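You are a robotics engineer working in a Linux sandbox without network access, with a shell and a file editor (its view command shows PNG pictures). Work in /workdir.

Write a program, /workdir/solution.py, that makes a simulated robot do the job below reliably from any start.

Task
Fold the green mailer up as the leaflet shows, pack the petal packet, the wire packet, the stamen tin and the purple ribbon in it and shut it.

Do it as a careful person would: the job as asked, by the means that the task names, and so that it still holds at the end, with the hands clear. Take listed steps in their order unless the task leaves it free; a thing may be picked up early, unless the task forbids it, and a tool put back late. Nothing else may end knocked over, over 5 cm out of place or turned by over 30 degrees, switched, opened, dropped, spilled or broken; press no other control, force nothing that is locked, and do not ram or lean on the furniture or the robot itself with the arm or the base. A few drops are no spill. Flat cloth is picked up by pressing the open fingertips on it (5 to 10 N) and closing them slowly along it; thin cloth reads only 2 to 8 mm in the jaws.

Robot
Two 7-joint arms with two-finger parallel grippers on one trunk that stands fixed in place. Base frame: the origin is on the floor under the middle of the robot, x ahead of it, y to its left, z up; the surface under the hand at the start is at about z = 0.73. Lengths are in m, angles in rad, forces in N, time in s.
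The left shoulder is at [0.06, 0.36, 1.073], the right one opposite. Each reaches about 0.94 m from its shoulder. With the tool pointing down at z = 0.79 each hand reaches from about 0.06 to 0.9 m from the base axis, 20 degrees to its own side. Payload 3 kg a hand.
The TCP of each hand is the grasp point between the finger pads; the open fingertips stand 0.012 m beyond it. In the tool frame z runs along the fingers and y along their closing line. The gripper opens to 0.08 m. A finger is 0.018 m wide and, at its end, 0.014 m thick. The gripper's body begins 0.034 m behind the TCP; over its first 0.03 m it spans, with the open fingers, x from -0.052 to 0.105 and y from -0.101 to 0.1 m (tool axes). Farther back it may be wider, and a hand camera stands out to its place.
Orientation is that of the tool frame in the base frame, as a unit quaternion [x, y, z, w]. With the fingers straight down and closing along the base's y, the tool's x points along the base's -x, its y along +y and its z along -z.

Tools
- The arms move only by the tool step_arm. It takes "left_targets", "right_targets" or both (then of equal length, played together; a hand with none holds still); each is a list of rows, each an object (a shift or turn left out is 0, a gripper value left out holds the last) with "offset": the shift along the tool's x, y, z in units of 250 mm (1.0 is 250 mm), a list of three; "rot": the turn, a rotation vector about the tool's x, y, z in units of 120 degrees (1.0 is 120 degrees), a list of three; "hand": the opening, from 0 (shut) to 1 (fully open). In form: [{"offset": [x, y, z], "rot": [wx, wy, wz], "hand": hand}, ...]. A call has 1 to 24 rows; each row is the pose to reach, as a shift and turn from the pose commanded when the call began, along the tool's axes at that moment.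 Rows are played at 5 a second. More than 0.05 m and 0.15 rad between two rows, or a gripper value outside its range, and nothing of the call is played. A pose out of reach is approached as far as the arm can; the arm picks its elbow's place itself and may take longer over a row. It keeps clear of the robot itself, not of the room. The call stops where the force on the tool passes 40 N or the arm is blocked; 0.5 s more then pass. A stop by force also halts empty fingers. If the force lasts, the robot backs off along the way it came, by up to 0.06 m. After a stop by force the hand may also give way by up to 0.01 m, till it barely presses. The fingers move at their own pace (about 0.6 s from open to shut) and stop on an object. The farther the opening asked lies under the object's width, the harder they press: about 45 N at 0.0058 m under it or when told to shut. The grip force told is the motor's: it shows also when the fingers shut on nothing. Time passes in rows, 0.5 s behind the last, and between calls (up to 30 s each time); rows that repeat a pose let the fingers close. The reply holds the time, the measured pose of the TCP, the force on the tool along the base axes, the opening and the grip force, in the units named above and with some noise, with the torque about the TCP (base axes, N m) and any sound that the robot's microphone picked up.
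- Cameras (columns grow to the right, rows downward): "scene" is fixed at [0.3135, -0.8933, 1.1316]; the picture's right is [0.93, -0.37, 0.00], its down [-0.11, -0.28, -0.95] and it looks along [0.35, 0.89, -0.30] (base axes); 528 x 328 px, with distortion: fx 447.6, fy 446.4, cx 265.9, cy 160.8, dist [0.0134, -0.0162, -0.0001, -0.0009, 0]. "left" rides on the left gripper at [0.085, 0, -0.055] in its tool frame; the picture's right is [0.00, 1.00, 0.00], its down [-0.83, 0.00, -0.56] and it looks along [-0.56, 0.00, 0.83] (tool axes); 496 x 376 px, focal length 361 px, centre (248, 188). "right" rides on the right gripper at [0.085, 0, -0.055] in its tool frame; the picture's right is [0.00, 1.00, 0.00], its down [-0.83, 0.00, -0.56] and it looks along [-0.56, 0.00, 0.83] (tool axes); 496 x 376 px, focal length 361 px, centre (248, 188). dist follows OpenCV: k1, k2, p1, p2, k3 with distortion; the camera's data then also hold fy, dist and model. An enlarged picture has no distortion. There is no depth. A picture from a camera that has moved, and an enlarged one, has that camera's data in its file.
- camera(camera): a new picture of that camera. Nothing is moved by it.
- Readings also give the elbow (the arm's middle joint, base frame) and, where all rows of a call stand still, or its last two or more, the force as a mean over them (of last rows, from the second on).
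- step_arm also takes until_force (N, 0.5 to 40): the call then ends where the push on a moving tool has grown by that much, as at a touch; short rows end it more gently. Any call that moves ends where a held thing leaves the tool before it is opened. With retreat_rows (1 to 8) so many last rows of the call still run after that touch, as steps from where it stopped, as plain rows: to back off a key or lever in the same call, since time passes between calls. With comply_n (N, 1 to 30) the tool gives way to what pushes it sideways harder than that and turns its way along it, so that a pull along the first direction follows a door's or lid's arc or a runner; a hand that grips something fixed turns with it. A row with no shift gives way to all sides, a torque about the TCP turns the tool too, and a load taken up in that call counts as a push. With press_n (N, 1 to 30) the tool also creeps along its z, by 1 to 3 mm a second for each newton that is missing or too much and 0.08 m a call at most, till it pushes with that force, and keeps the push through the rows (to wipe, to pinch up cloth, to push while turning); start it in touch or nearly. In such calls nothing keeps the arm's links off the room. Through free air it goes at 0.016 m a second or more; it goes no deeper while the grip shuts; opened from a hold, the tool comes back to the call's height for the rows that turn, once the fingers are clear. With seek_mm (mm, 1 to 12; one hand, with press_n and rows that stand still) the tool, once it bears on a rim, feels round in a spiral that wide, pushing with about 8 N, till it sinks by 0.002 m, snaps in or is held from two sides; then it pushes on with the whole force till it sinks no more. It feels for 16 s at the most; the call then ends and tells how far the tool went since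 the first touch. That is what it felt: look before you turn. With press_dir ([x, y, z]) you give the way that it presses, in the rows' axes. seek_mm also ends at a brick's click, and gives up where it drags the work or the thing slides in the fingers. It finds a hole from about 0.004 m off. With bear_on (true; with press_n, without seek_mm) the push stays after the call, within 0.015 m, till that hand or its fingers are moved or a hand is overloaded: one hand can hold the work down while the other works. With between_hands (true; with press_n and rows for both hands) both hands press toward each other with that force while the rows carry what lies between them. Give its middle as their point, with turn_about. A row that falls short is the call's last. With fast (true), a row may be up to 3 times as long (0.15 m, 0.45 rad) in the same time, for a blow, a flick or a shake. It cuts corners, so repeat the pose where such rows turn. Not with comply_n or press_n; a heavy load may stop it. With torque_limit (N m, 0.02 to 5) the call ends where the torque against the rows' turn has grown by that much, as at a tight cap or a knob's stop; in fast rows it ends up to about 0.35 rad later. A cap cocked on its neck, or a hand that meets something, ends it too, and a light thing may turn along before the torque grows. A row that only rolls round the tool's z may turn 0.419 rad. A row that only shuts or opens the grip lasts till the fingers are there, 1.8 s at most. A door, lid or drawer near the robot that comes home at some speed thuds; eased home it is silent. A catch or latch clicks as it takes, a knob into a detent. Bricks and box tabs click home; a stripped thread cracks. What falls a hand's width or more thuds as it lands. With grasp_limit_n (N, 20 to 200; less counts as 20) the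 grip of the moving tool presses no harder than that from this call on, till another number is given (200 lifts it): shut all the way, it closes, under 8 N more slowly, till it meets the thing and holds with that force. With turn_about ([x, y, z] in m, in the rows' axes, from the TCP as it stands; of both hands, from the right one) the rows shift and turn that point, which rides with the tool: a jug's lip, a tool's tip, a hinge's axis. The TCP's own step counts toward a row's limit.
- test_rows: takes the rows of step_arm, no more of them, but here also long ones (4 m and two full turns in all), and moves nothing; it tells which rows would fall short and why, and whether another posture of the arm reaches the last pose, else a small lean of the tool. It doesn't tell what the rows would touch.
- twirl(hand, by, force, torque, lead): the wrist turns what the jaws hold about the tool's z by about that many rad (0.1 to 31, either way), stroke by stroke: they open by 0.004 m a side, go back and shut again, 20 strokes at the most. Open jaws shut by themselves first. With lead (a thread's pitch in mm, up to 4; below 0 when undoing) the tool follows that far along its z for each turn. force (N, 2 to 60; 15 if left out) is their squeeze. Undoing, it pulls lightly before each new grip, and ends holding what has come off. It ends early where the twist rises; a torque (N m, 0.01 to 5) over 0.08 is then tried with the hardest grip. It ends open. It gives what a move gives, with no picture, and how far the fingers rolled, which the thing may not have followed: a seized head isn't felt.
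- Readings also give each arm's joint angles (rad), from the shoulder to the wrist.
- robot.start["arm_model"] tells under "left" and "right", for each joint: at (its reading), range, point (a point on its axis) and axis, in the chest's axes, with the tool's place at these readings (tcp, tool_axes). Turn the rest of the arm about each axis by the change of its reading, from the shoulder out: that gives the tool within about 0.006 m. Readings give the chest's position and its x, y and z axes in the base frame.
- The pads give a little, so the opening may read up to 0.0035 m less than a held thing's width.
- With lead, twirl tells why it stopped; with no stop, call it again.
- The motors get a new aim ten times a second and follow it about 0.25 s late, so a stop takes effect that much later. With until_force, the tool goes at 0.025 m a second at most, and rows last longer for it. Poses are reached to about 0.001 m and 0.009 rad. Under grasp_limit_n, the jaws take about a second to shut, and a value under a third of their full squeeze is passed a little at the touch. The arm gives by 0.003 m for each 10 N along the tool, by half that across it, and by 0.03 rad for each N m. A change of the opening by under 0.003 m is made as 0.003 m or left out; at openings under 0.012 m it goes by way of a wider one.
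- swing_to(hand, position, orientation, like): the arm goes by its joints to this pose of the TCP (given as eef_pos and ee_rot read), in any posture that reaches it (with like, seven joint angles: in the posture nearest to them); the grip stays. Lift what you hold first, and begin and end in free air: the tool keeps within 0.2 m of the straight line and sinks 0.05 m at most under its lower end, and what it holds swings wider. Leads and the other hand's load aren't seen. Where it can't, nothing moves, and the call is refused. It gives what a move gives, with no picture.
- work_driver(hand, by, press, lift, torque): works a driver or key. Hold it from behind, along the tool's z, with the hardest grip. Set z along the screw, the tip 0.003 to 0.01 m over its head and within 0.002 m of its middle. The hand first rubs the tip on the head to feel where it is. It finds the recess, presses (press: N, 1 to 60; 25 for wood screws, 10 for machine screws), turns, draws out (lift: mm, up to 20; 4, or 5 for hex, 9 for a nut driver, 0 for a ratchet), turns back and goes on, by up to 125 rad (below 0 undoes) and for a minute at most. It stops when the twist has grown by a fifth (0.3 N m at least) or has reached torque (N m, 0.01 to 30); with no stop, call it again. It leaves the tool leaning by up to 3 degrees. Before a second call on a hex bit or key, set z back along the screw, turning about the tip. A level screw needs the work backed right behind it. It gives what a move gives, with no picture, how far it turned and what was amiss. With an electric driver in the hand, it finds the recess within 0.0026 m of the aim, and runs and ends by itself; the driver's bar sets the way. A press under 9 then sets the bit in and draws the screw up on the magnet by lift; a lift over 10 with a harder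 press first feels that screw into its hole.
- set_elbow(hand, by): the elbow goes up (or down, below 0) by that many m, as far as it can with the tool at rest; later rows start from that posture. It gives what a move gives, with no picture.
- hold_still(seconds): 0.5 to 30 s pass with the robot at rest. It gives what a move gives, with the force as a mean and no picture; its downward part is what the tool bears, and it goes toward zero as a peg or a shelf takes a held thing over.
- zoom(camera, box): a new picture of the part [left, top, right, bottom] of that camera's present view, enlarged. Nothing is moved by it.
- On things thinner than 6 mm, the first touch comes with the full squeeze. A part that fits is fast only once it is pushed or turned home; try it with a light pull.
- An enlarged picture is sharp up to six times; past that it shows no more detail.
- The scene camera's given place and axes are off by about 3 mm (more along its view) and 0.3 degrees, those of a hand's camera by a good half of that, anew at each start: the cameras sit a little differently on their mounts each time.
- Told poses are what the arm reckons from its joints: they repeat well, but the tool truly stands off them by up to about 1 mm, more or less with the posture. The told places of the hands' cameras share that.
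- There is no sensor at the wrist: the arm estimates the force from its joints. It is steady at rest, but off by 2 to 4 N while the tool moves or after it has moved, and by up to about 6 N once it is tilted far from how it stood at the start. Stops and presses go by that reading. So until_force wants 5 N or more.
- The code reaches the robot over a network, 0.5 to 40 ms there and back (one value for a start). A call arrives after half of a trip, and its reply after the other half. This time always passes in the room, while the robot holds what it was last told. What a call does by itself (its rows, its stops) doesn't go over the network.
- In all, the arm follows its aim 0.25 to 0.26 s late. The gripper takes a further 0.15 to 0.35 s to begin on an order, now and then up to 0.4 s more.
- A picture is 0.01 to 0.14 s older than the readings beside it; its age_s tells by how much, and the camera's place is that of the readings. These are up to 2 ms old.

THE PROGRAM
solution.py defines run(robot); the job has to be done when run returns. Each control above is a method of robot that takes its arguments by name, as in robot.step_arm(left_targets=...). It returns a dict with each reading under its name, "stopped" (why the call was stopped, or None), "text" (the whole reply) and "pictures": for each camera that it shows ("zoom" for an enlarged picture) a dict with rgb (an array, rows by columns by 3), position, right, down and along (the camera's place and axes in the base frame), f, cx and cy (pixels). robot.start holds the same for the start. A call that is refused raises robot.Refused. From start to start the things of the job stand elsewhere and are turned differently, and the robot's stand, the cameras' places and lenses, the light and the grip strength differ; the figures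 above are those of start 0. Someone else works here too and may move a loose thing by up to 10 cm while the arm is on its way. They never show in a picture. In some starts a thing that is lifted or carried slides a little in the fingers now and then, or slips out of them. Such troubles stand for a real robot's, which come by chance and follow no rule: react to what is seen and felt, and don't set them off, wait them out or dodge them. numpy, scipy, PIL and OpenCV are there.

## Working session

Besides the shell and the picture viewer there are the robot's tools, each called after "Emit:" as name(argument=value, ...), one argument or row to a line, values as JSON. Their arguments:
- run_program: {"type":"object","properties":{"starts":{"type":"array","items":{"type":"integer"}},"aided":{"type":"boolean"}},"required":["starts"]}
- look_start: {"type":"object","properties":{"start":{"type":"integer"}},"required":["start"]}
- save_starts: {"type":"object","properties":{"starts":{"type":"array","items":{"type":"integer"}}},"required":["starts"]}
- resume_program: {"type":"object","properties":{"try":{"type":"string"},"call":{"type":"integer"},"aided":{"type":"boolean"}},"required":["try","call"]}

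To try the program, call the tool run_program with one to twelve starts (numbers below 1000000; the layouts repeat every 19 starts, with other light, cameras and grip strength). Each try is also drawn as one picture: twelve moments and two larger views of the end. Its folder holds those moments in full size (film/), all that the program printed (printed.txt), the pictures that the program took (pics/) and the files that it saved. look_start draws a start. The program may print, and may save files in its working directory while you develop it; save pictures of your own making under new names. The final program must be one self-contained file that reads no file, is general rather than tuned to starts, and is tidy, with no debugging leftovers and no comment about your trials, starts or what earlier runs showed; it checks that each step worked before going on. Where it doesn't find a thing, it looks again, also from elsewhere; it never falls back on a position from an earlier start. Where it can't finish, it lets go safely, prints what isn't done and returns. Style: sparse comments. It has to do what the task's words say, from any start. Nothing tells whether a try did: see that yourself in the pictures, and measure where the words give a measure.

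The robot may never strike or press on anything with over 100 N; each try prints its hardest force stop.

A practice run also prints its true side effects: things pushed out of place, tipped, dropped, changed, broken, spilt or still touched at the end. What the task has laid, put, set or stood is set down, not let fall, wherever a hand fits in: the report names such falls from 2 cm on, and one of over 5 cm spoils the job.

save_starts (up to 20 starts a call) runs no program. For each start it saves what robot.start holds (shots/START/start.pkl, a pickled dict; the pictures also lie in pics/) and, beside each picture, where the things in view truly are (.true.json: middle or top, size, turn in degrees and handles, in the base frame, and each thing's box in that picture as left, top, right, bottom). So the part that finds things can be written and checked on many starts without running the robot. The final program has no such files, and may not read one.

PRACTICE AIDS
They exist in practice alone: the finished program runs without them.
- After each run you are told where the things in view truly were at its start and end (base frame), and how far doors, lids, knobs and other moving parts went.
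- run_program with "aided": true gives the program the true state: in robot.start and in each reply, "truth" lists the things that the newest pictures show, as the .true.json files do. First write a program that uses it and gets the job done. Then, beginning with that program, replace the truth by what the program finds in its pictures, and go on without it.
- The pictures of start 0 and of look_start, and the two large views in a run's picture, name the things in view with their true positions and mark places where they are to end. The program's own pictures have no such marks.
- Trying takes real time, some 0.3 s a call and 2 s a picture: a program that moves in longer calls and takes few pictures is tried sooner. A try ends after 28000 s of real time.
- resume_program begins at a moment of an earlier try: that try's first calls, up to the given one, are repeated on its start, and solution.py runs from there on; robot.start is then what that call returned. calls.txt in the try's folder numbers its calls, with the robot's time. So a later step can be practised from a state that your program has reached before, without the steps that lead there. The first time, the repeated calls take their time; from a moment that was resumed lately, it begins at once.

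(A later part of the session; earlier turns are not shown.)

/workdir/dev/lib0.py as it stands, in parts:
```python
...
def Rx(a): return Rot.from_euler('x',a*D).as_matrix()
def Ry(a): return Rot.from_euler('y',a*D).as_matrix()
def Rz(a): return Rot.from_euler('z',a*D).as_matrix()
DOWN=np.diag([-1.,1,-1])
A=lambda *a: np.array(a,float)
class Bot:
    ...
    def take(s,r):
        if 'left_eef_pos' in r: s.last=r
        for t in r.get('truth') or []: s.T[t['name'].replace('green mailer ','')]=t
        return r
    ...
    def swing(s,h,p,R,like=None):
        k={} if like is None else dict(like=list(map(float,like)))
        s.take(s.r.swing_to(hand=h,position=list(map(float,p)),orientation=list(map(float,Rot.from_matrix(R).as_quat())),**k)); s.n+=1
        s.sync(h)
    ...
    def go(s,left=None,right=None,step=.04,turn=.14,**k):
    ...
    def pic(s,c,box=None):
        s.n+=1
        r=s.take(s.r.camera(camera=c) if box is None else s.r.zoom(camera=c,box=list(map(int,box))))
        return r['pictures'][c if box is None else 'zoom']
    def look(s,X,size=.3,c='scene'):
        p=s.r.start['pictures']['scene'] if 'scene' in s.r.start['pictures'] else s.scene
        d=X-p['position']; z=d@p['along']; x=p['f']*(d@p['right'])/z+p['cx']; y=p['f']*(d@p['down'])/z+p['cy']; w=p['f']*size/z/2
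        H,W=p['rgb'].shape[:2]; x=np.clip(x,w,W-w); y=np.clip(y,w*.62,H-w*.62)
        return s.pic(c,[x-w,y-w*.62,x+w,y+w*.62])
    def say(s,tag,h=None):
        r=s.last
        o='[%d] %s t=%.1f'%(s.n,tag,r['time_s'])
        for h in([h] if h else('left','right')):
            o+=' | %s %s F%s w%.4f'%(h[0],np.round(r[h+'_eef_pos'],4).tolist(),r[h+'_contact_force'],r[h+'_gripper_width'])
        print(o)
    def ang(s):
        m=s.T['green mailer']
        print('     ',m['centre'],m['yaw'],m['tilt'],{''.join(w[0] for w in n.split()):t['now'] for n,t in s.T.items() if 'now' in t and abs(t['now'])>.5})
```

View /tmp/h_x.png

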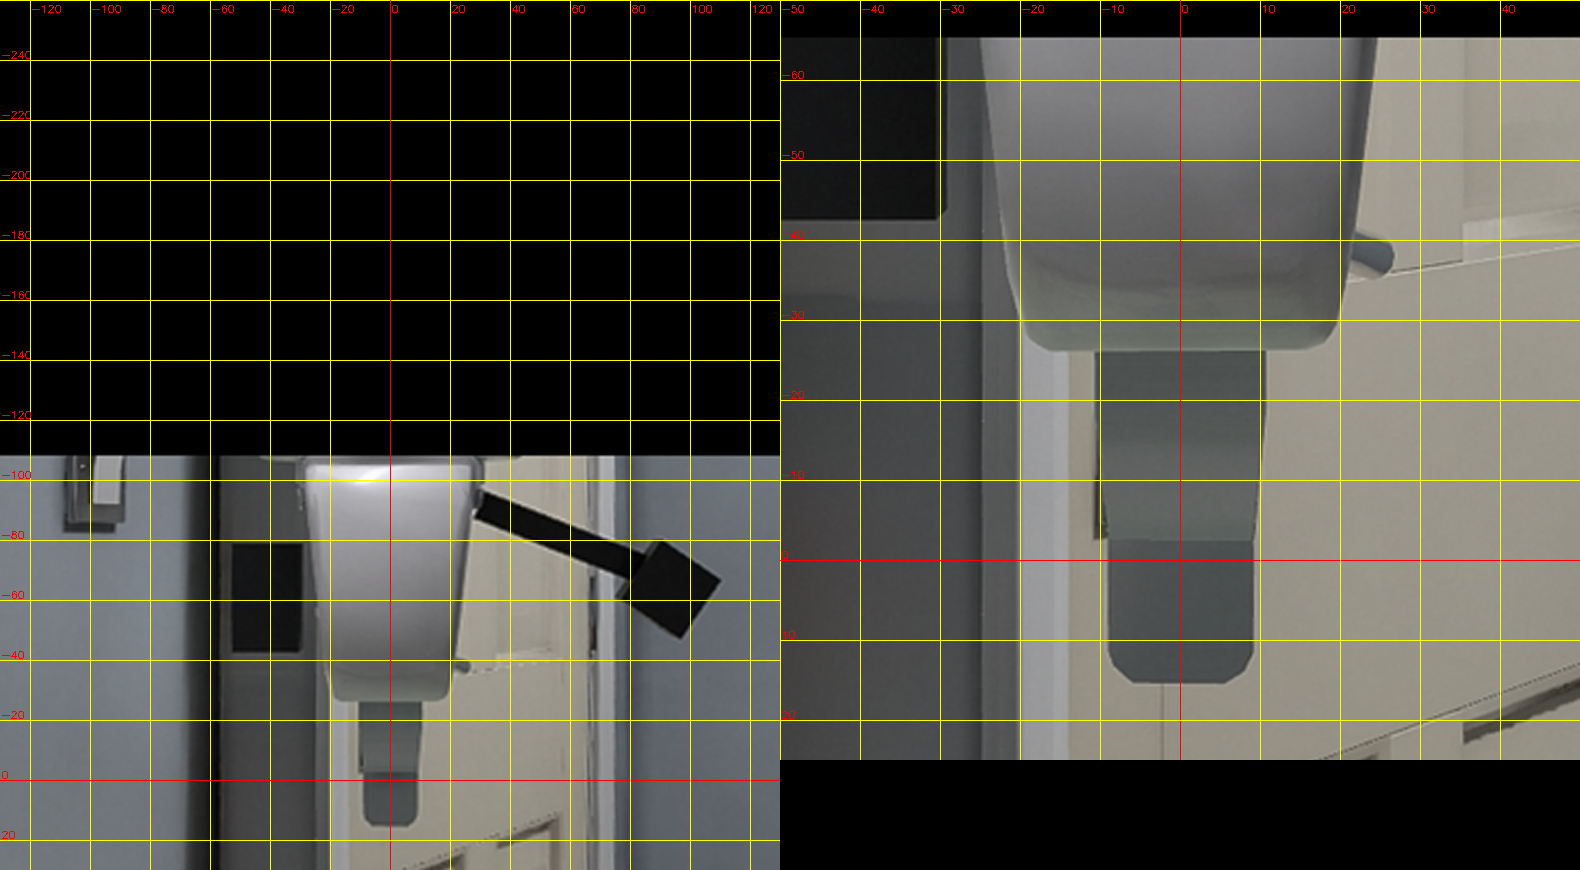

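View /tmp/h_y.png

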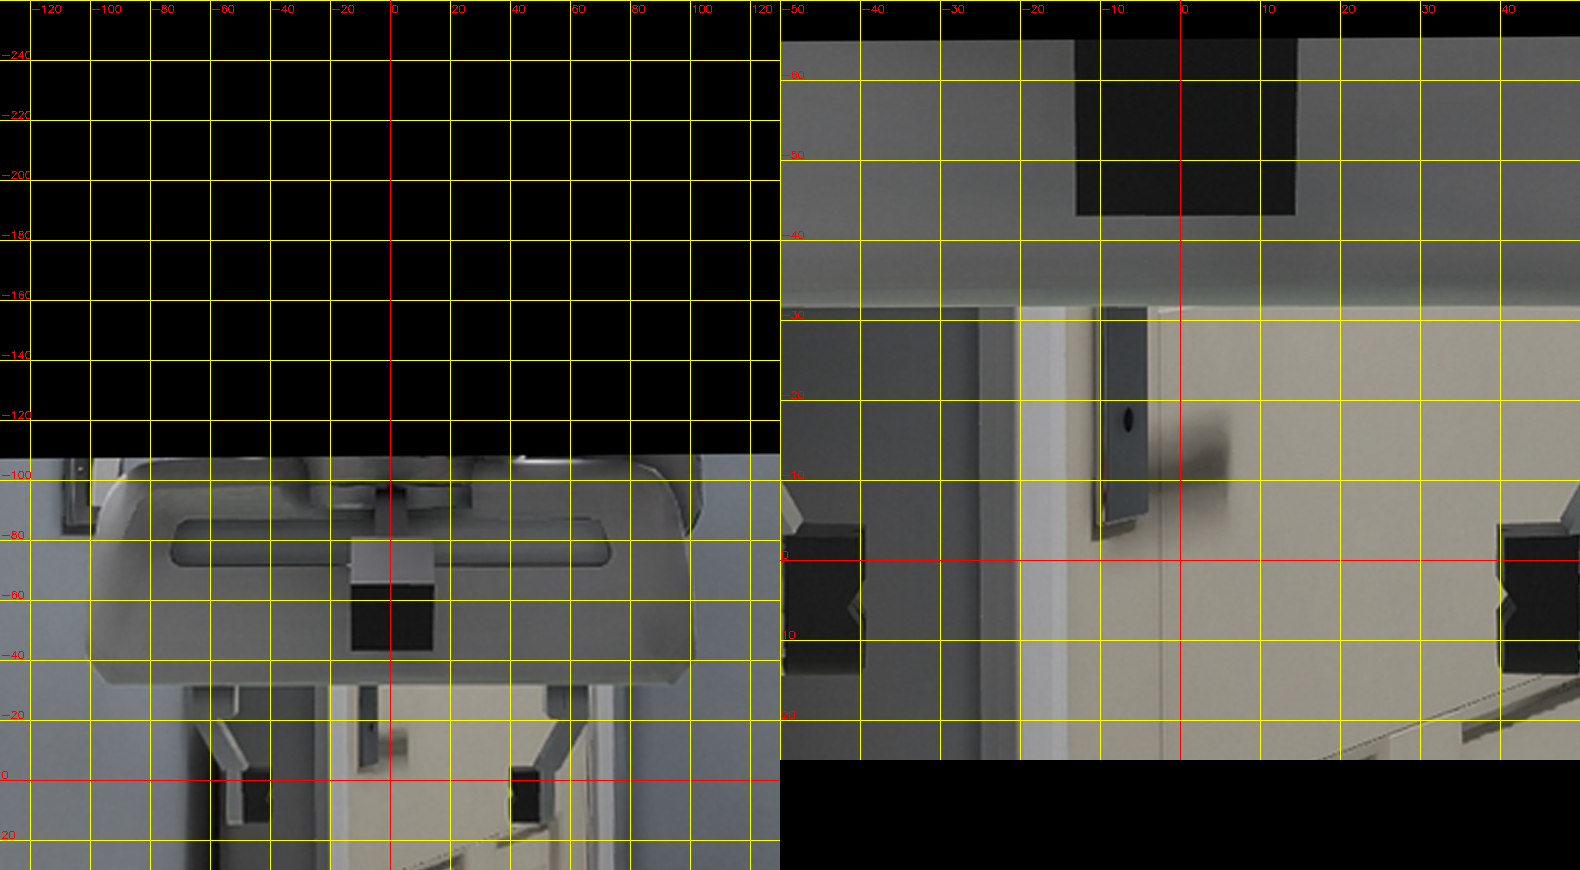

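View /tmp/h_y0.png

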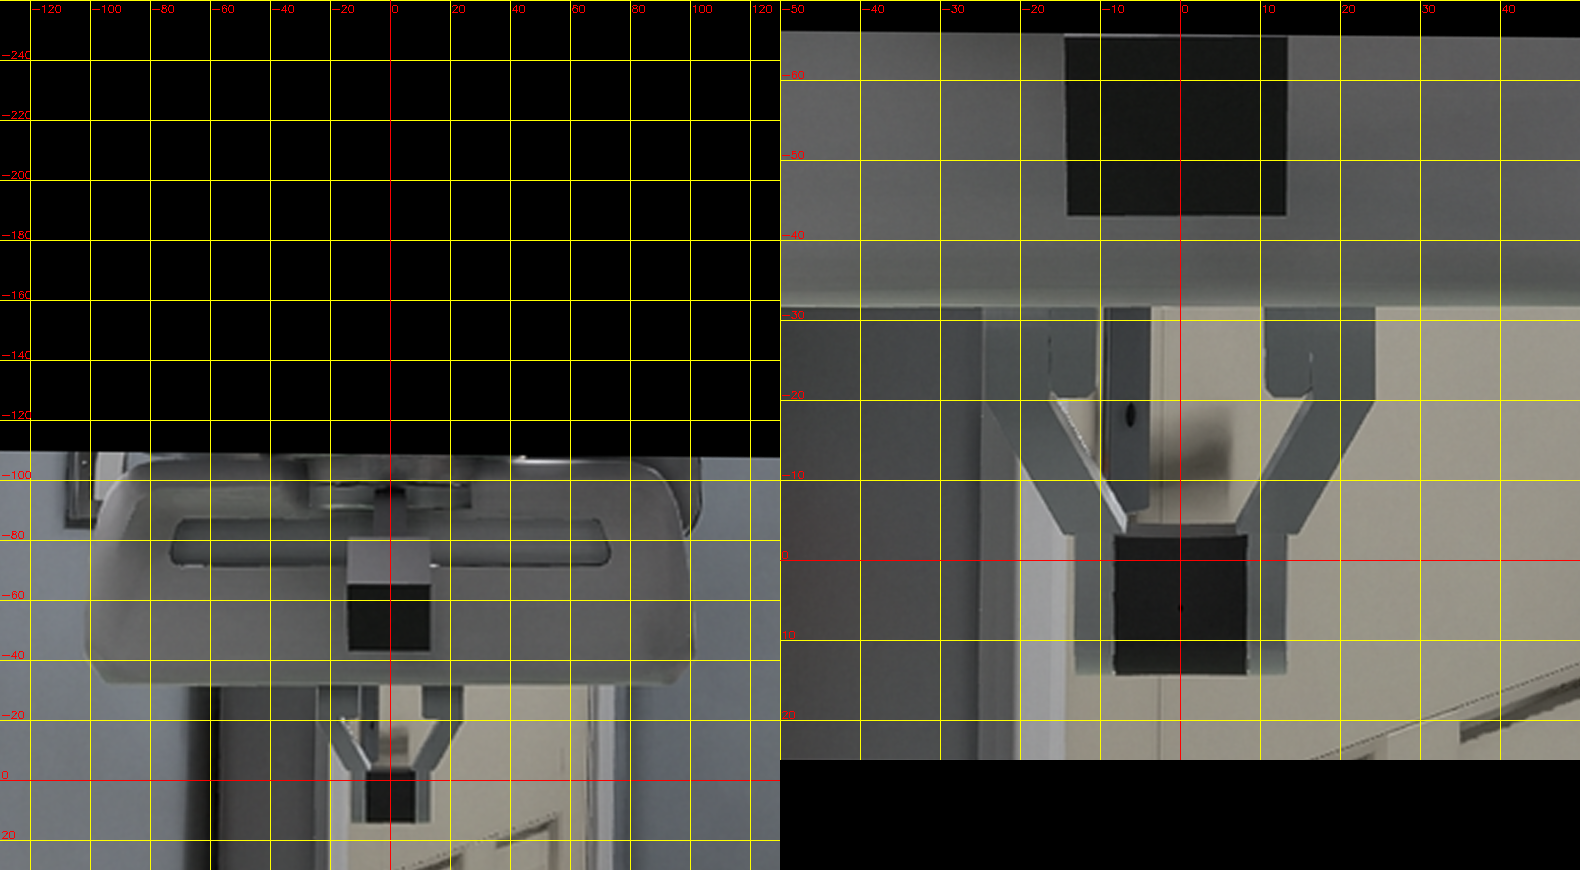

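```bash
cd /workdir
cat runs/020_start0/printed.txt | head -30; python3 -c "
import json,glob
f=sorted(glob.glob('shots/0/pics/*scene*.true.json'))[0]
d=json.load(open(f))
d=d if isinstance(d,list) else d.get('things',d)
for t in d[:4]: print(t)
import pickle
s=pickle.load(open('shots/0/start.pkl','rb')); print(s.keys()); print(s['arm_model']['right'])
"
```

```text
[5] hold t=7.2 | l [0.4696, -0.0333, 0.7452] F[-2.8, 5.2, 18.0] w0.0799 | r [0.4459, -0.3256, 0.8502] F[0.0, -0.1, 1.2] w0.0799
49.9
rest 20.4
100 0 at 100.4 [-0.3, -0.8, 0.4] rest 49.4 49.4
100 5 at 101.0 [1.1, -1.0, 0.0] rest 57.6 57.6
100 10 at 101.8 [0.7, -0.5, 0.6] rest 59.2 59.2
100 15 at 101.2 [1.0, -0.6, 0.8] rest 59.2 59.2
100 30 at 102.0 [1.0, 0.4, 0.8] rest 59.6 59.6
100 60 at 101.4 [1.3, -0.5, -0.6] rest 59.6 59.6
100 120 at 101.7 [1.3, -1.1, 1.9] rest 59.6 59.6
140 0 at 141.6 [-0.5, -1.6, 0.6] rest 71.6 71.6
140 30 at 140.8 [0.7, -0.4, 0.5] rest 83.4 83.4
{'name': 'green mailer', 'centre': [0.522, -0.161, 0.731], 'size': [0.191, 0.113, 0.003], 'yaw': -87.0, 'tilt': 0, 'foot_top_z': [0.73, 0.733], 'box': [184, 216, 276, 274]}
{'name': 'petal packet', 'centre': [0.67, 0.237, 0.745], 'size': [0.07, 0.045, 0.018], 'yaw': 120.0, 'tilt': 0, 'foot_top_z': [0.736, 0.754], 'box': [221, 158, 251, 172]}
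{'name': 'green mailer inside', 'top': [0.526, -0.161, 0.733], 'size': [0.147, 0.086], 'yaw': -87.0}
{'name': 'wire packet', 'centre': [0.743, 0.28, 0.744], 'size': [0.085, 0.026, 0.017], 'yaw': 120.0, 'tilt': 0, 'foot_top_z': [0.736, 0.753], 'box': [242, 153, 269, 165]}
dict_keys(['stopped', 'text', 'time_s', 'left_eef_pos', 'left_ee_rot', 'left_contact_force', 'left_wrist_torque', 'left_gripper_width', 'left_finger_force', 'left_joint angles', 'left_elbow', 'right_eef_pos', 'right_ee_rot', 'right_contact_force', 'right_wrist_torque', 'right_gripper_width', 'right_finger_force', 'right_joint angles', 'right_elbow', 'chest position', 'chest axes', 'pictures', 'arm_model'])
{'at': [0.09547, 0.1679, 0.08709, 1.99317, -0.01745, 0.98105, 0.19024], 'range': [[-2.86234, 2.86234], [-1.72788, 1.72788], [-2.86234, 2.86234], [0.10472, 3.03687], [-2.86234, 2.86234], [-0.57596, 3.12414], [-3.64774, 2.07694]], 'point': [[0.06, -0.36, 0.0], [0.06, -0.36, 0.0], [0.1126, -0.355, 0.3116], [0.1925, -0.3401, 0.2978], [0.5512, -0.2722, 0.1529], [0.5512, -0.2722, 0.1529], [0.6376, -0.2555, 0.0459]], 'axis': [[0.0, 0.0, 1.0], [-0.0952, 0.9955, 0.0], [0.1663, 0.0159, 0.9859], [-0.1803, 0.9835, 0.0145], [0.816, 0.1578, -0.556], [-0.1899, 0.9818, 0.0], [0.0002, 0.0001, -1.0]], 'slides': [False, False, False, False, False, False, False], 'tcp': [0.6376, -0.2555, -0.0541], 'tool_axes': [[-1.0, -0.0008, -0.0002], [-0.0008, 1.0, 0.0001], [0.0002, 0.0001, -1.0]]}
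```

```bash
cd /workdir; python3 -c "
import json,glob,numpy as np
for s in range(19):
    T={}
    for f in glob.glob('shots/%d/pics/*.true.json'%s):
        d=json.load(open(f)); d=d if isinstance(d,list) else d.get('things',d)
        for t in d: T[t['name']]=t
    m=T['green mailer']; c=np.array(m['centre'][:2]); h=(m['yaw']+90+90)%180-90
    o='%2d (%.3f %.3f) h%4d dL %.2f dR %.2f |'%(s,*c,h,np.hypot(*(c-[.06,.36])),np.hypot(*(c-[.06,-.36])))
    for n in('petal packet','wire packet','stamen tin','purple ribbon'):
        t=T.get(n); o+=' %s'%(('(%.2f %.2f %4d)'%(*t['centre'][:2],t.get('yaw',0))) if t else '-')
    print(o)
    if s==0: print(T['green mailer lid'],list(T))
"
```

```text
 0 (0.522 -0.161) h   3 dL 0.70 dR 0.50 | (0.67 0.24  120) (0.74 0.28  120) (0.74 0.12   30) (0.81 0.16 -150)
{'name': 'green mailer lid', 'centre': [0.691, -0.151, 0.731], 'moves': 'turns', 'axis': [0.06, -1.0, 0.0], 'pivot': [0.636, -0.154, 0.731], 'now': -0.0, 'shut_open': [90.0, 0.0], 'box': [0, 272, 7, 281]} ['green mailer', 'petal packet', 'green mailer inside', 'wire packet', 'stamen tin', 'purple ribbon', 'green mailer right back ear', 'green mailer right lid wing', 'green mailer back wall', 'green mailer right outer wall', 'green mailer lid', 'green mailer right wall top', 'green mailer right inner wall', 'green mailer tuck flap', 'green mailer right front ear', 'green mailer left lid wing']
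 1 (0.545 -0.167) h  19 dL 0.72 dR 0.52 | (0.51 0.22  114) (0.59 0.26  114) (0.57 0.09   24) (0.65 0.13 -156)
 2 (0.447 -0.167) h -30 dL 0.65 dR 0.43 | (0.63 0.22  -23) (0.59 0.14  -23) (0.50 0.28 -113) (0.47 0.20   67)
 3 (0.590 -0.290) h -15 dL 0.84 dR 0.53 | (0.74 0.12  -96) (0.66 0.12  -96) (0.76 0.26  174) (0.67 0.26   -6)
 4 (0.555 -0.101) h  -8 dL 0.68 dR 0.56 | (0.69 0.23 -139) (0.64 0.30 -139) (0.80 0.32  131) (0.74 0.39  -49)
 5 (0.388 -0.149) h -17 dL 0.61 dR 0.39 | (0.58 0.18  -94) (0.50 0.18  -94) (0.59 0.32  176) (0.51 0.32   -4)
 6 (0.364 -0.179) h   9 dL 0.62 dR 0.35 | (0.66 0.26  -79) (0.58 0.24  -79) (0.63 0.40 -169) (0.55 0.38   11)
 7 (0.493 -0.231) h -19 dL 0.73 dR 0.45 | (0.60 0.18  164) (0.62 0.26  164) (0.73 0.14   74) (0.76 0.22 -106)
 8 (0.517 -0.173) h -14 dL 0.70 dR 0.49 | (0.74 0.25  -11) (0.72 0.17  -11) (0.60 0.28 -101) (0.59 0.19   79)
 9 (0.544 -0.238) h   7 dL 0.77 dR 0.50 | (0.52 0.26  108) (0.60 0.28  108) (0.56 0.12   18) (0.64 0.15 -162)
10 (0.482 -0.216) h  34 dL 0.71 dR 0.45 | (0.58 0.07  171) (0.59 0.16  171) (0.72 0.05   81) (0.73 0.14  -99)
11 (0.581 -0.259) h -35 dL 0.81 dR 0.53 | (0.58 0.13 -105) (0.50 0.15 -105) (0.61 0.26  165) (0.53 0.28  -15)
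12 (0.411 -0.261) h -19 dL 0.71 dR 0.36 | (0.64 0.09  -94) (0.56 0.09  -94) (0.65 0.23  176) (0.57 0.23   -4)
13 (0.420 -0.120) h   0 dL 0.60 dR 0.43 | (0.40 0.34   83) (0.48 0.34   83) (0.38 0.21   -7) (0.46 0.20  173)
14 (0.395 -0.201) h  15 dL 0.65 dR 0.37 | (0.61 0.08 -162) (0.59 0.16 -162) (0.75 0.12  108) (0.72 0.20  -72)
15 (0.496 -0.225) h  16 dL 0.73 dR 0.46 | (0.67 0.20  -16) (0.65 0.12  -16) (0.54 0.24 -106) (0.52 0.16   74)
16 (0.536 -0.187) h   4 dL 0.73 dR 0.51 | (0.84 0.08  -87) (0.76 0.07  -87) (0.83 0.22 -177) (0.75 0.21    3)
17 (0.511 -0.173) h -18 dL 0.70 dR 0.49 | (0.62 0.20  162) (0.64 0.28  162) (0.75 0.16   72) (0.78 0.24 -108)
18 (0.428 -0.243) h  25 dL 0.71 dR 0.39 | (0.61 0.29   66) (0.68 0.25   66) (0.55 0.16  -24) (0.63 0.13  156)
```

```bash
cd /workdir; cat > dev/lib1.py <<'E'
mm=1e-3
def cs(a): return np.cos(a*D),np.sin(a*D)
class Fr:
    def __init__(s,C,h): s.C=np.array(C,float); s.M=Rz(h)
    def W(s,u,v,z): return s.C+s.M@A(u,v,z)*mm
    def R(s,yaw,lu=0,lv=0): return s.M@Ry(lu)@Rx(-lv)@Rz(yaw)@DOWN
    def at(s,p,R,e=(0,0,12),g=None):
        q=s.W(*p)-R@A(*e)*mm
        return (q,R) if g is None else (q,R,g)
def tips(w): return np.array([(x,sg*y,z) for sg in(1,-1) for y in(w/2,w/2+13) for x,z in((-9,8),(-6,12),(6,12),(9,8))])
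def low(R,w):
    t=tips(w); return ((t@R.T)[:,2].min()-(R@A(0,0,12))[2])
E
cat > dev/e10.py <<'E'
def run(robot):
    b=Bot(robot); b.pic('scene')
    F=Fr((.522,-.161,.73),3.3)
    now=lambda n: b.T[n]['now']
    RL=F.R(180,20); RP=F.R(90,3)
    b.swing('right',*F.at((-175,-40,100),RP))
    b.swing('left',*F.at((40,30,100),RL))
    z=3-low(RL,80)
    b.go(left=[F.at((40,30,z+5),RL,g=1)]); b.go(left=[F.at((40,30,z-6),RL,g=1)],step=.002); b.say('hold')
    L=58; e=(0,-53,12); v=-35
    def P(u,z,R=RP): return F.at((u,v,z),R,e,1)
    def Q(a,pre=3,d=8):
        c,s=cs(a)
        if a<=50: r,o=L-pre,1; return P(-56.5-r*c-o*s,1.5+r*s-o*c)
        if a<90:
            k=(a-50)/40; r=L-pre*(1-k); o=1+.5*k
            return P(-56.5-r*c-o*s,1.5+r*s-o*c-d*k)
        r=L-d; return P(-56.5-r*c-1.5*s,1.5+r*s-1.5*c)
    b.go(right=[P(-124,30)]); b.go(right=[P(-122,4)]); b.go(right=[P(-120,.5)],step=.002)
    b.go(right=[P(-114.5+3,.5)],step=.002); b.say('pre')
    b.pic('scene')
    for seq in((2,5,9),(14,20),(27,34,42,50),(58,66,74,82,90),(100,110,120),(130,140,150)):
        b.go(right=[Q(a) for a in seq]); b.say('%d'%seq[-1]); b.ang()
    b.look(F.W(0,0,30),.4)
    b.take(robot.hold_still(seconds=10)); b.say('dwell')
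    b.go(right=[Q(a) for a in(140,125,110,95,85,75)]); b.ang()
    b.go(right=[P(-90,100)]); b.ang(); b.look(F.W(0,0,30),.4)
    # ear backwards
    R=F.R(0)
    b.go(right=[F.at((-30,-150,100),R,g=0)]); b.go(right=[F.at((-30,-135,35),R,g=0)]); b.pic('scene')
    for u in(-50,-60,-70,-80):
        b.go(right=[F.at((u,-125,35),R,g=0)],step=.005); b.say('back %d'%u,'right'); b.ang()
    b.look(F.W(0,0,30),.4)
    b.go(right=[F.at((-30,-135,35),R,g=0)],step=.01); b.ang()
    b.go(right=[F.at((-30,-135,100),R,g=0)]); 
    # wall backwards
    b.go(right=[F.at((-30,-110,100),R,g=0)]); b.go(right=[F.at((-30,-78,45),R,g=0)])
    for a,dw in((80,0),(70,0),(70,8),(55,0),(55,8),(35,0),(35,8)):
        c,s=cs(a); p=(-56.5-45*c+9+1.5,-78,1.5+45*s)
        b.go(right=[F.at(p,R,g=0)],step=.01); x=now('front wall'); f=b.last['right_contact_force']
        if dw: b.take(robot.hold_still(seconds=dw))
        b.go(right=[F.at((-36,-78,45),R,g=0)],step=.01); print(a,dw,'at',x,f,'rest',now('front wall'))
E
dev/mk dev/lib0.py dev/lib1.py dev/e10.py
```

```text
(no output)
```

Emit:
run_program(
  starts=[0],
  aided=true,
)

```text
start 0: the program ran to its end; ended at 92 s after 50 calls; force stops 0; side effects: parcel is still touched; picture: runs/022_start0/film.png
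truly, at the start (base frame, m): green mailer middle [0.522, -0.161, 0.731], turned -87.0 degrees; petal packet middle [0.67, 0.237, 0.745], turned 120.0 degrees; green mailer inside top [0.526, -0.161, 0.733], turned -87.0 degrees; wire packet middle [0.743, 0.28, 0.744], turned 120.0 degrees; stamen tin middle [0.741, 0.117, 0.745], turned 30.0 degrees; purple ribbon middle [0.814, 0.16, 0.745], turned -150.0 degrees; green mailer right back ear middle [0.613, -0.273, 0.731], turned to 0.0 degrees (shut 90.0, open 0.0); green mailer right lid wing middle [0.698, -0.257, 0.731], turned to 0.0 degrees (shut 90.0, open 0.0); green mailer back wall middle [0.608, -0.156, 0.731], turned to -0.0 degrees (shut 90.0, open 0.0); green mailer right outer wall middle [0.529, -0.286, 0.731], turned to -0.0 degrees (shut 90.0, open 0.0); green mailer lid middle [0.691, -0.151, 0.731], turned to -0.0 degrees (shut 90.0, open 0.0); green mailer right wall top middle [0.531, -0.318, 0.731], turned to 0.0 degrees (shut 90.0, open 0.0); green mailer right inner wall middle [0.533, -0.35, 0.731], turned to 0.0 degrees (shut 90.0, open 0.0); green mailer tuck flap middle [0.771, -0.146, 0.731], turned to -0.0 degrees (shut 90.0, open 0.0); green mailer right front ear middle [0.445, -0.283, 0.731], turned to -0.0 degrees (shut 90.0, open 0.0); green mailer left lid wing middle [0.686, -0.045, 0.731], turned to 0.0 degrees (shut 90.0, open 0.0)
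truly, at the end (base frame, m): green mailer middle [0.537, -0.16, 0.731], turned -84.0 degrees; petal packet middle [0.67, 0.237, 0.745], turned 120.0 degrees; green mailer inside top [0.541, -0.159, 0.733], turned -84.0 degrees; wire packet middle [0.743, 0.28, 0.744], turned 120.0 degrees; stamen tin middle [0.741, 0.117, 0.745], turned 30.0 degrees; purple ribbon middle [0.814, 0.16, 0.745], turned -150.0 degrees; green mailer back wall middle [0.622, -0.151, 0.731], turned to 0.0 degrees (shut 90.0, open 0.0); green mailer right front ear middle [0.467, -0.285, 0.741], turned to -0.0 degrees (shut 90.0, open 0.0); green mailer right outer wall middle [0.55, -0.284, 0.732], turned to 0.4 degrees (shut 90.0, open 0.0); green mailer front wall middle [0.453, -0.168, 0.741], turned to 19.1 degrees (shut 90.0, open 0.0); green mailer left outer wall middle [0.524, -0.035, 0.732], turned to 0.5 degrees (shut 90.0, open 0.0); green mailer left back ear middle [0.608, -0.034, 0.732], turned to 0.7 degrees (shut 90.0, open 0.0); green mailer right wall top middle [0.553, -0.316, 0.732], turned to -0.0 degrees (shut 90.0, open 0.0); green mailer left wall top middle [0.52, -0.003, 0.732], turned to -0.0 degrees (shut 90.0, open 0.0); green mailer right inner wall middle [0.556, -0.348, 0.732], turned to -0.0 degrees (shut 90.0, open 0.0); green mailer lid middle [0.705, -0.142, 0.732], turned to -0.0 degrees (shut 90.0, open 0.0)
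truly, parts that move: green mailer right back ear turns from 90 (shut) to 0 (open) degrees: 0 at the start, 0 to 0.3 on the way, 0.3 at the end; green mailer right lid wing turns from 90 (shut) to 0 (open) degrees: 0 at the start, 0 to 0 on the way, 0 at the end; green mailer back wall turns from 90 (shut) to 0 (open) degrees: -0 at the start, -0 to 9.9 on the way, 0 at the end; green mailer right outer wall turns from 90 (shut) to 0 (open) degrees: -0 at the start, -0 to 1.3 on the way, 0.4 at the end; green mailer lid turns from 90 (shut) to 0 (open) degrees: -0 at the start, -0 to 0.1 on the way, -0 at the end; green mailer right wall top turns from 90 (shut) to 0 (open) degrees: 0 at the start, 0 to 0 on the way, -0 at the end; green mailer right inner wall turns from 90 (shut) to 0 (open) degrees: 0 at the start, 0 to 0 on the way, -0 at the end; green mailer tuck flap turns from 90 (shut) to 0 (open) degrees: -0 at the start, -0 to -0 on the way, -0 at the end
2.1, 1.6] w0.0799
[9] pre t=14.3 | l [0.5659, -0.1298, 0.7472] F[-1.2, 0.8, 15.3] w0.0799 | r [0.3581, -0.2058, 0.7452] F[-4.9, -3.1, 4.2] w0.0794
[11] 9 t=15.5 | l [0.5669, -0.1297, 0.7473] F[0.6, 0.4, 14.5] w0.0799 | r [0.3594, -0.2061, 0.7525] F[-3.0, -1.5, -0.8] w0.0797
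      [0.524, -0.162, 0.733] -86.0 1 {'bw': 1.4, 'fw': 2.8}
[12] 20 t=16.4 | l [0.5673, -0.1297, 0.7477] F[0.9, 1.4, 15.8] w0.0799 | r [0.3609, -0.2062, 0.7628] F[-4.1, -1.0, -0.1] w0.0794
      [0.525, -0.162, 0.736] -86.0 4 {'bw': 4.3, 'fw': 4.5}
[13] 50 t=17.7 | l [0.5725, -0.1276, 0.7486] F[9.8, 1.9, 14.0] w0.0799 | r [0.3739, -0.2056, 0.787] F[-15.0, -5.8, 2.3] w0.0785
      [0.532, -0.16, 0.741] -85.0 10 {'bw': 9.9, 'row': 1.3, 'fw': 12.4, 'low': 1.4}
[14] 90 t=19.2 | l [0.5683, -0.1289, 0.7471] F[4.6, 0.3, 12.5] w0.0799 | r [0.4133, -0.2027, 0.7955] F[0.6, 1.5, 1.0] w0.0799
      [0.538, -0.159, 0.731] -84.0 0 {'fw': 19.1, 'low': 0.6, 'lbe': 0.7}
[15] 120 t=20.4 | l [0.5682, -0.1289, 0.7471] F[4.5, 0.5, 12.7] w0.0799 | r [0.4383, -0.2015, 0.7895] F[0.3, 0.1, 0.8] w0.0799
      [0.538, -0.159, 0.731] -84.0 0 {'fw': 19.1, 'low': 0.6, 'lbe': 0.7}
[16] 150 t=21.5 | l [0.5681, -0.129, 0.7471] F[3.9, 0.9, 13.5] w0.0799 | r [0.4573, -0.1995, 0.7714] F[0.6, 0.0, 1.3] w0.0799
      [0.538, -0.159, 0.731] -84.0 0 {'fw': 19.1, 'low': 0.6, 'lbe': 0.7}
[17] dwell t=32.0 | l [0.5679, -0.1291, 0.7471] F[3.9, 0.3, 12.8] w0.0799 | r [0.4573, -0.1998, 0.7716] F[0.7, -0.1, 1.2] w0.0799
      [0.537, -0.159, 0.731] -84.0 0 {'fw': 19.1, 'low': 0.6, 'lbe': 0.7}
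      [0.537, -0.159, 0.731] -84.0 0 {'fw': 19.1, 'lbe': 0.7}
[24] back -50 t=40.0 | r [0.4789, -0.2888, 0.7766] F[0.2, -0.8, 1.1] w0.0000
      [0.537, -0.159, 0.731] -84.0 0 {'fw': 19.1, 'lbe': 0.7}
[25] back -60 t=41.0 | r [0.4691, -0.2888, 0.7763] F[-0.4, 0.7, 1.1] w0.0000
      [0.537, -0.159, 0.731] -84.0 0 {'fw': 19.1, 'lbe': 0.7}
[26] back -70 t=41.9 | r [0.4592, -0.29, 0.7769] F[-0.8, -0.1, 1.2] w0.0000
      [0.537, -0.159, 0.731] -84.0 0 {'fw': 19.1, 'lbe': 0.7}
[27] back -80 t=42.8 | r [0.4492, -0.2902, 0.7764] F[-0.2, -0.7, 0.3] w0.0000
      [0.537, -0.159, 0.731] -84.0 0 {'fw': 19.1, 'lbe': 0.7}
      [0.537, -0.159, 0.731] -84.0 0 {'fw': 19.1, 'lbe': 0.7}
80 0 at 19.1 [0.8, 0.5, 0.4] rest 19.1
70 0 at 19.1 [0.6, 0.3, -0.8] rest 19.1
70 8 at 19.1 [0.9, 0.9, -0.1] rest 19.1
55 0 at 19.1 [1.1, 0.8, 0.3] rest 19.1
55 8 at 19.1 [0.3, -0.6, 1.1] rest 19.1
35 0 at 19.1 [0.0, 0.5, 0.8] rest 19.1
35 8 at 19.1 [1.3, -0.1, -0.2] rest 19.1
```

```bash
cd /workdir; cat > dev/e10.py <<'E'
def run(robot):
    b=Bot(robot); b.pic('scene')
    F=Fr((.522,-.161,.73),3.3)
    now=lambda n: b.T[n]['now']
    RH=F.R(90,0,-20); RP=F.R(-90,3,3)
    b.swing('left',*F.at((-175,35,100),RP))
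    b.swing('right',*F.at((58,-15,100),RH))
    z=3-low(RH,80)
    b.go(right=[F.at((58,-15,z+5),RH,g=1)]); b.go(right=[F.at((58,-15,z-7),RH,g=1)],step=.002); b.say('hold')
    L=58; e=(0,53,12); v=35
    def P(u,z,R=RP): return F.at((u,v,z),R,e,1)
    def Q(a,pre=3,d=8):
        c,s=cs(a)
        if a<=50: r,o=L-pre,1; return P(-56.5-r*c-o*s,1.5+r*s-o*c)
        if a<90:
            k=(a-50)/40; r=L-pre*(1-k); o=1+.5*k
            return P(-56.5-r*c-o*s,1.5+r*s-o*c-d*k)
        r=L-d; return P(-56.5-r*c-1.5*s,1.5+r*s-1.5*c)
    b.go(left=[P(-124,30)]); b.go(left=[P(-122,4)]); b.go(left=[P(-120,.8)],step=.002)
    b.go(left=[P(-114.5+4,.8)],step=.002); b.say('pre')
    b.pic('scene')
    for seq in((2,5,9),(14,20),(27,34,42,50),(58,66,74,82,90),(100,110,120),(130,140,150)):
        b.go(left=[Q(a,4) for a in seq]); b.say('%d'%seq[-1]); b.ang()
    if now('front wall')<100: return
    b.look(F.W(0,0,30),.4)
    b.take(robot.hold_still(seconds=10)); b.say('dwell')
    b.go(left=[Q(a) for a in(140,125,110,95,85,75)]); b.ang()
    b.go(left=[P(-90,100)]); b.ang(); b.look(F.W(0,0,30),.4)
    R=F.R(0)
    b.go(left=[F.at((-30,150,100),R,g=0)]); b.go(left=[F.at((-30,135,35),R,g=0)]); b.pic('scene')
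    for u in(-50,-60,-70,-80):
        b.go(left=[F.at((u,125,35),R,g=0)],step=.005); b.say('back %d'%u,'left'); b.ang()
    b.look(F.W(0,0,30),.4)
    b.go(left=[F.at((-30,135,35),R,g=0)],step=.01); b.ang()
    b.go(left=[F.at((-30,135,100),R,g=0)]); 
    b.go(left=[F.at((-30,110,100),R,g=0)]); b.go(left=[F.at((-30,88,45),R,g=0)])
    for a,dw in((80,0),(70,0),(70,8),(55,0),(55,8),(35,0),(35,8)):
        c,s=cs(a); p=(-56.5-45*c+9+1.5,88,1.5+45*s)
        b.go(left=[F.at(p,R,g=0)],step=.01); x=now('front wall'); f=b.last['left_contact_force']
        if dw: b.take(robot.hold_still(seconds=dw))
        b.go(left=[F.at((-36,88,45),R,g=0)],step=.01); print(a,dw,'at',x,f,'rest',now('front wall'))
E
dev/mk dev/lib0.py dev/lib1.py dev/e10.py
```

```text
(no output)
```

Emit:
run_program(
  starts=[0],
  aided=true,
)

```text
start 0: the program ran to its end; ended at 19 s after 16 calls; force stops 0; side effects: parcel is still touched; parcel back is still touched; picture: runs/023_start0/film.png
truly, at the start (base frame, m): green mailer middle [0.522, -0.161, 0.731], turned -87.0 degrees; petal packet middle [0.67, 0.237, 0.745], turned 120.0 degrees; green mailer inside top [0.526, -0.161, 0.733], turned -87.0 degrees; wire packet middle [0.743, 0.28, 0.744], turned 120.0 degrees; stamen tin middle [0.741, 0.117, 0.745], turned 30.0 degrees; purple ribbon middle [0.814, 0.16, 0.745], turned -150.0 degrees; green mailer right back ear middle [0.613, -0.273, 0.731], turned to 0.0 degrees (shut 90.0, open 0.0); green mailer right lid wing middle [0.698, -0.257, 0.731], turned to 0.0 degrees (shut 90.0, open 0.0); green mailer back wall middle [0.608, -0.156, 0.731], turned to -0.0 degrees (shut 90.0, open 0.0); green mailer right outer wall middle [0.529,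 -0.286, 0.731], turned to -0.0 degrees (shut 90.0, open 0.0); green mailer lid middle [0.691, -0.151, 0.731], turned to -0.0 degrees (shut 90.0, open 0.0); green mailer right wall top middle [0.531, -0.318, 0.731], turned to 0.0 degrees (shut 90.0, open 0.0); green mailer right inner wall middle [0.533, -0.35, 0.731], turned to 0.0 degrees (shut 90.0, open 0.0); green mailer tuck flap middle [0.771, -0.146, 0.731], turned to -0.0 degrees (shut 90.0, open 0.0); green mailer right front ear middle [0.445, -0.283, 0.731], turned to -0.0 degrees (shut 90.0, open 0.0); green mailer left lid wing middle [0.686, -0.045, 0.731], turned to 0.0 degrees (shut 90.0, open 0.0)
truly, at the end (base frame, m): green mailer middle [0.524, -0.161, 0.731], turned -87.0 degrees; petal packet middle [0.67, 0.237, 0.745], turned 120.0 degrees; green mailer inside top [0.528, -0.16, 0.733], turned -87.0 degrees; wire packet middle [0.743, 0.28, 0.744], turned 120.0 degrees; stamen tin middle [0.741, 0.117, 0.745], turned 30.0 degrees; purple ribbon middle [0.814, 0.16, 0.745], turned -150.0 degrees; green mailer back wall middle [0.61, -0.156, 0.731], turned to -0.0 degrees (shut 90.0, open 0.0); green mailer front wall middle [0.439, -0.165, 0.732], turned to 0.0 degrees (shut 90.0, open 0.0); green mailer left front ear middle [0.434, -0.048, 0.732], turned to 0.0 degrees (shut 90.0, open 0.0); green mailer right back ear middle [0.614, -0.273, 0.732], turned to 0.1 degrees (shut 90.0, open 0.0); green mailer lid middle [0.693, -0.152, 0.732], turned to 0.0 degrees (shut 90.0, open 0.0); green mailer left outer wall middle [0.517, -0.036, 0.732], turned to 0.0 degrees (shut 90.0, open 0.0); green mailer right outer wall middle [0.531, -0.285, 0.732], turned to 0.0 degrees (shut 90.0, open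 0.0); green mailer left back ear middle [0.602, -0.039, 0.732], turned to 0.0 degrees (shut 90.0, open 0.0); green mailer right lid wing middle [0.7, -0.257, 0.732], turned to 0.1 degrees (shut 90.0, open 0.0); green mailer left wall top middle [0.516, -0.003, 0.732], turned to -0.0 degrees (shut 90.0, open 0.0)
truly, parts that move: green mailer right back ear turns from 90 (shut) to 0 (open) degrees: 0 at the start, 0 to 0.1 on the way, 0.1 at the end; green mailer right lid wing turns from 90 (shut) to 0 (open) degrees: 0 at the start, 0 to 0.1 on the way, 0.1 at the end; green mailer back wall turns from 90 (shut) to 0 (open) degrees: -0 at the start, -0 to 0.4 on the way, -0 at the end; green mailer right outer wall turns from 90 (shut) to 0 (open) degrees: -0 at the start, -0 to -0 on the way, 0 at the end; green mailer lid turns from 90 (shut) to 0 (open) degrees: -0 at the start, -0 to -0 on the way, 0 at the end; green mailer right wall top turns from 90 (shut) to 0 (open) degrees: 0 at the start, 0 to 0 on the way, -0 at the end; green mailer right inner wall turns from 90 (shut) to 0 (open) degrees: 0 at the start, 0 to 0 on the way, 0 at the end; green mailer tuck flap turns from 90 (shut) to 0 (open) degrees: -0 at the start, -0 to -0 on the way, -0 at the end
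[5] hold t=7.3 | l [0.3455, -0.1353, 0.8418] F[1.0, -0.7, 1.2] w0.0799 | r [0.5807, -0.1767, 0.7473] F[-5.6, -2.4, 22.0] w0.0799
[9] pre t=11.6 | l [0.3545, -0.1346, 0.746] F[-5.1, 0.8, 1.3] w0.0792 | r [0.5816, -0.1766, 0.7473] F[-2.5, -1.5, 21.3] w0.0799
[11] 9 t=12.7 | l [0.3553, -0.1343, 0.7528] F[-4.6, 0.9, -1.4] w0.0794 | r [0.582, -0.1766, 0.7473] F[-1.3, -1.3, 20.5] w0.0799
      [0.523, -0.161, 0.731] -87.0 0 {'fw': 6.1}
[12] 20 t=13.6 | l [0.3579, -0.1336, 0.762] F[-4.8, -1.1, -3.0] w0.0794 | r [0.5825, -0.1767, 0.7474] F[-0.4, -0.9, 20.9] w0.0799
      [0.524, -0.161, 0.732] -87.0 0 {'fw': 13.9}
[13] 50 t=14.9 | l [0.376, -0.1333, 0.7876] F[0.2, 0.5, 0.8] w0.0799 | r [0.5825, -0.1767, 0.7473] F[-0.7, -1.0, 20.4] w0.0799
      [0.524, -0.161, 0.731] -87.0 0 {}
[14] 90 t=16.4 | l [0.4095, -0.1309, 0.7966] F[-0.1, -1.0, 0.6] w0.0799 | r [0.5825, -0.1767, 0.7473] F[-1.2, -1.2, 21.2] w0.0799
      [0.524, -0.161, 0.731] -87.0 0 {}
[15] 120 t=17.6 | l [0.4348, -0.1294, 0.7911] F[0.3, -0.5, 1.7] w0.0799 | r [0.5825, -0.1767, 0.7473] F[-1.0, -1.3, 21.1] w0.0799
      [0.524, -0.161, 0.731] -87.0 0 {}
[16] 150 t=18.8 | l [0.4537, -0.1285, 0.7726] F[0.1, -1.0, 0.1] w0.0799 | r [0.5825, -0.1767, 0.7473] F[-0.6, -0.7, 20.0] w0.0799
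      [0.524, -0.161, 0.731] -87.0 0 {}
```

```bash
cd /workdir; sed -i 's/RP=F.R(-90,3,3)/RP=F.R(-90,1.5,0)/; s/-114.5+4,.8/-114.5+7,.6/; s/P(-120,.8)/P(-120,.6)/; s/Q(a,4) for a in seq/Q(a,7) for a in seq/; s/z-7),RH/z-8),RH/' dev/e10.py; dev/mk dev/lib0.py dev/lib1.py dev/e10.py
```

```text
(no output)
```

Emit:
run_program(
  starts=[0],
  aided=true,
)

```text
start 0: the program ran to its end; ended at 19 s after 16 calls; force stops 1, the hardest at 47 N; side effects: parcel is still touched; parcel front is still touched; parcel back is still touched; picture: runs/024_start0/film.png
truly, at the start (base frame, m): green mailer middle [0.522, -0.161, 0.731], turned -87.0 degrees; petal packet middle [0.67, 0.237, 0.745], turned 120.0 degrees; green mailer inside top [0.526, -0.161, 0.733], turned -87.0 degrees; wire packet middle [0.743, 0.28, 0.744], turned 120.0 degrees; stamen tin middle [0.741, 0.117, 0.745], turned 30.0 degrees; purple ribbon middle [0.814, 0.16, 0.745], turned -150.0 degrees; green mailer right back ear middle [0.613, -0.273, 0.731], turned to 0.0 degrees (shut 90.0, open 0.0); green mailer right lid wing middle [0.698, -0.257, 0.731], turned to 0.0 degrees (shut 90.0, open 0.0); green mailer back wall middle [0.608, -0.156, 0.731], turned to -0.0 degrees (shut 90.0, open 0.0); green mailer right outer wall middle [0.529, -0.286, 0.731], turned to -0.0 degrees (shut 90.0, open 0.0); green mailer lid middle [0.691, -0.151, 0.731], turned to -0.0 degrees (shut 90.0, open 0.0); green mailer right wall top middle [0.531, -0.318, 0.731], turned to 0.0 degrees (shut 90.0, open 0.0); green mailer right inner wall middle [0.533, -0.35, 0.731], turned to 0.0 degrees (shut 90.0, open 0.0); green mailer tuck flap middle [0.771, -0.146,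 0.731], turned to -0.0 degrees (shut 90.0, open 0.0); green mailer right front ear middle [0.445, -0.283, 0.731], turned to -0.0 degrees (shut 90.0, open 0.0); green mailer left lid wing middle [0.686, -0.045, 0.731], turned to 0.0 degrees (shut 90.0, open 0.0)
truly, at the end (base frame, m): green mailer middle [0.539, -0.17, 0.732], turned -97.0 degrees; petal packet middle [0.67, 0.237, 0.745], turned 120.0 degrees; green mailer inside top [0.543, -0.171, 0.734], turned -97.0 degrees; wire packet middle [0.743, 0.28, 0.744], turned 120.0 degrees; stamen tin middle [0.741, 0.117, 0.745], turned 30.0 degrees; purple ribbon middle [0.814, 0.16, 0.745], turned -150.0 degrees; green mailer back wall middle [0.624, -0.18, 0.732], turned to 0.7 degrees (shut 90.0, open 0.0); green mailer front wall middle [0.484, -0.164, 0.762], turned to 91.1 degrees (shut 90.0, open 0.0); green mailer left front ear middle [0.498, -0.047, 0.761], turned to 0.0 degrees (shut 90.0, open 0.0); green mailer right back ear middle [0.609, -0.297, 0.732], turned to 0.4 degrees (shut 90.0, open 0.0); green mailer lid middle [0.708, -0.19, 0.732], turned to 0.0 degrees (shut 90.0, open 0.0); green mailer left back ear middle [0.637, -0.064, 0.732], turned to 0.2 degrees (shut 90.0, open 0.0); green mailer right outer wall middle [0.525, -0.295, 0.732], turned to 0.0 degrees (shut 90.0, open 0.0); green mailer left outer wall middle [0.554, -0.046, 0.732], turned to 0.3 degrees (shut 90.0, open 0.0); green mailer right front ear middle [0.47, -0.281, 0.761], turned to 0.0 degrees (shut 90.0, open 0.0); green mailer right lid wing middle [0.696, -0.295, 0.732], turned to 0.1 degrees (shut 90.0, open 0.0)
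truly, parts that move: green mailer right back ear turns from 90 (shut) to 0 (open) degrees: 0 at the start, 0 to 0.4 on the way, 0.4 at the end; green mailer right lid wing turns from 90 (shut) to 0 (open) degrees: 0 at the start, 0 to 0.1 on the way, 0.1 at the end; green mailer back wall turns from 90 (shut) to 0 (open) degrees: -0 at the start, -0 to 0.7 on the way, 0.7 at the end; green mailer right outer wall turns from 90 (shut) to 0 (open) degrees: -0 at the start, -0 to 0.2 on the way, 0 at the end; green mailer lid turns from 90 (shut) to 0 (open) degrees: -0 at the start, -0 to 0.1 on the way, 0 at the end; green mailer right wall top turns from 90 (shut) to 0 (open) degrees: 0 at the start, 0 to 0 on the way, -0 at the end; green mailer right inner wall turns from 90 (shut) to 0 (open) degrees: 0 at the start, 0 to 0 on the way, 0 at the end; green mailer tuck flap turns from 90 (shut) to 0 (open) degrees: -0 at the start, -0 to -0 on the way, -0 at the end
[5] hold t=7.7 | l [0.345, -0.1359, 0.8422] F[0.3, 0.7, 1.5] w0.0799 | r [0.5809, -0.1768, 0.7474] F[-6.1, -3.5, 24.3] w0.0799
[9] pre t=12.2 | l [0.3565, -0.136, 0.7443] F[-9.1, 1.8, 3.3] w0.0790 | r [0.583, -0.1767, 0.7473] F[1.4, -2.6, 22.3] w0.0799
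[11] 9 t=13.3 | l [0.3568, -0.1359, 0.7504] F[-6.9, 1.0, -0.6] w0.0792 | r [0.5832, -0.1766, 0.7472] F[1.8, -2.7, 22.4] w0.0799
      [0.525, -0.161, 0.731] -87.0 0 {'fw': 5.5}
[12] 20 t=14.2 | l [0.3593, -0.1355, 0.7596] F[-6.6, 0.0, -1.9] w0.0792 | r [0.5834, -0.1766, 0.7473] F[2.4, -2.5, 22.1] w0.0799
      [0.525, -0.161, 0.731] -87.0 0 {'fw': 14.9}
[13] 50 t=15.6 | l [0.3734, -0.1345, 0.7842] F[-9.9, 1.7, 3.9] w0.0790 | r [0.5841, -0.1769, 0.7475] F[4.1, -2.6, 21.7] w0.0799
      [0.526, -0.161, 0.731] -87.0 0 {'fw': 43.5}
[14] 90 t=17.1 | l [0.4097, -0.133, 0.8008] F[-5.2, 5.4, 14.6] w0.0794 | r [0.5841, -0.1769, 0.7475] F[4.1, -2.6, 21.9] w0.0799
      [0.526, -0.161, 0.731] -87.0 0 {'fw': 85.4}
[15] 120 t=18.2 | l [0.4274, -0.133, 0.7946] F[-19.2, 4.0, 17.3] w0.0780 | r [0.5851, -0.1771, 0.7473] F[8.2, -2.2, 20.8] w0.0799
      [0.527, -0.161, 0.731] -87.0 0 {'fw': 102.1}
STOP stopped in row 3 (left hand): the force on the tool passed its limit at 47 N (the readings are from after the 
[16] 150 t=19.2 | l [0.4326, -0.1345, 0.7942] F[-1.9, -0.2, 3.4] w0.0797 | r [0.589, -0.1794, 0.7481] F[1.9, 0.0, 2.2] w0.0797
      [0.538, -0.17, 0.732] -97.0 1 {'bw': 0.7, 'fw': 92.2}
```

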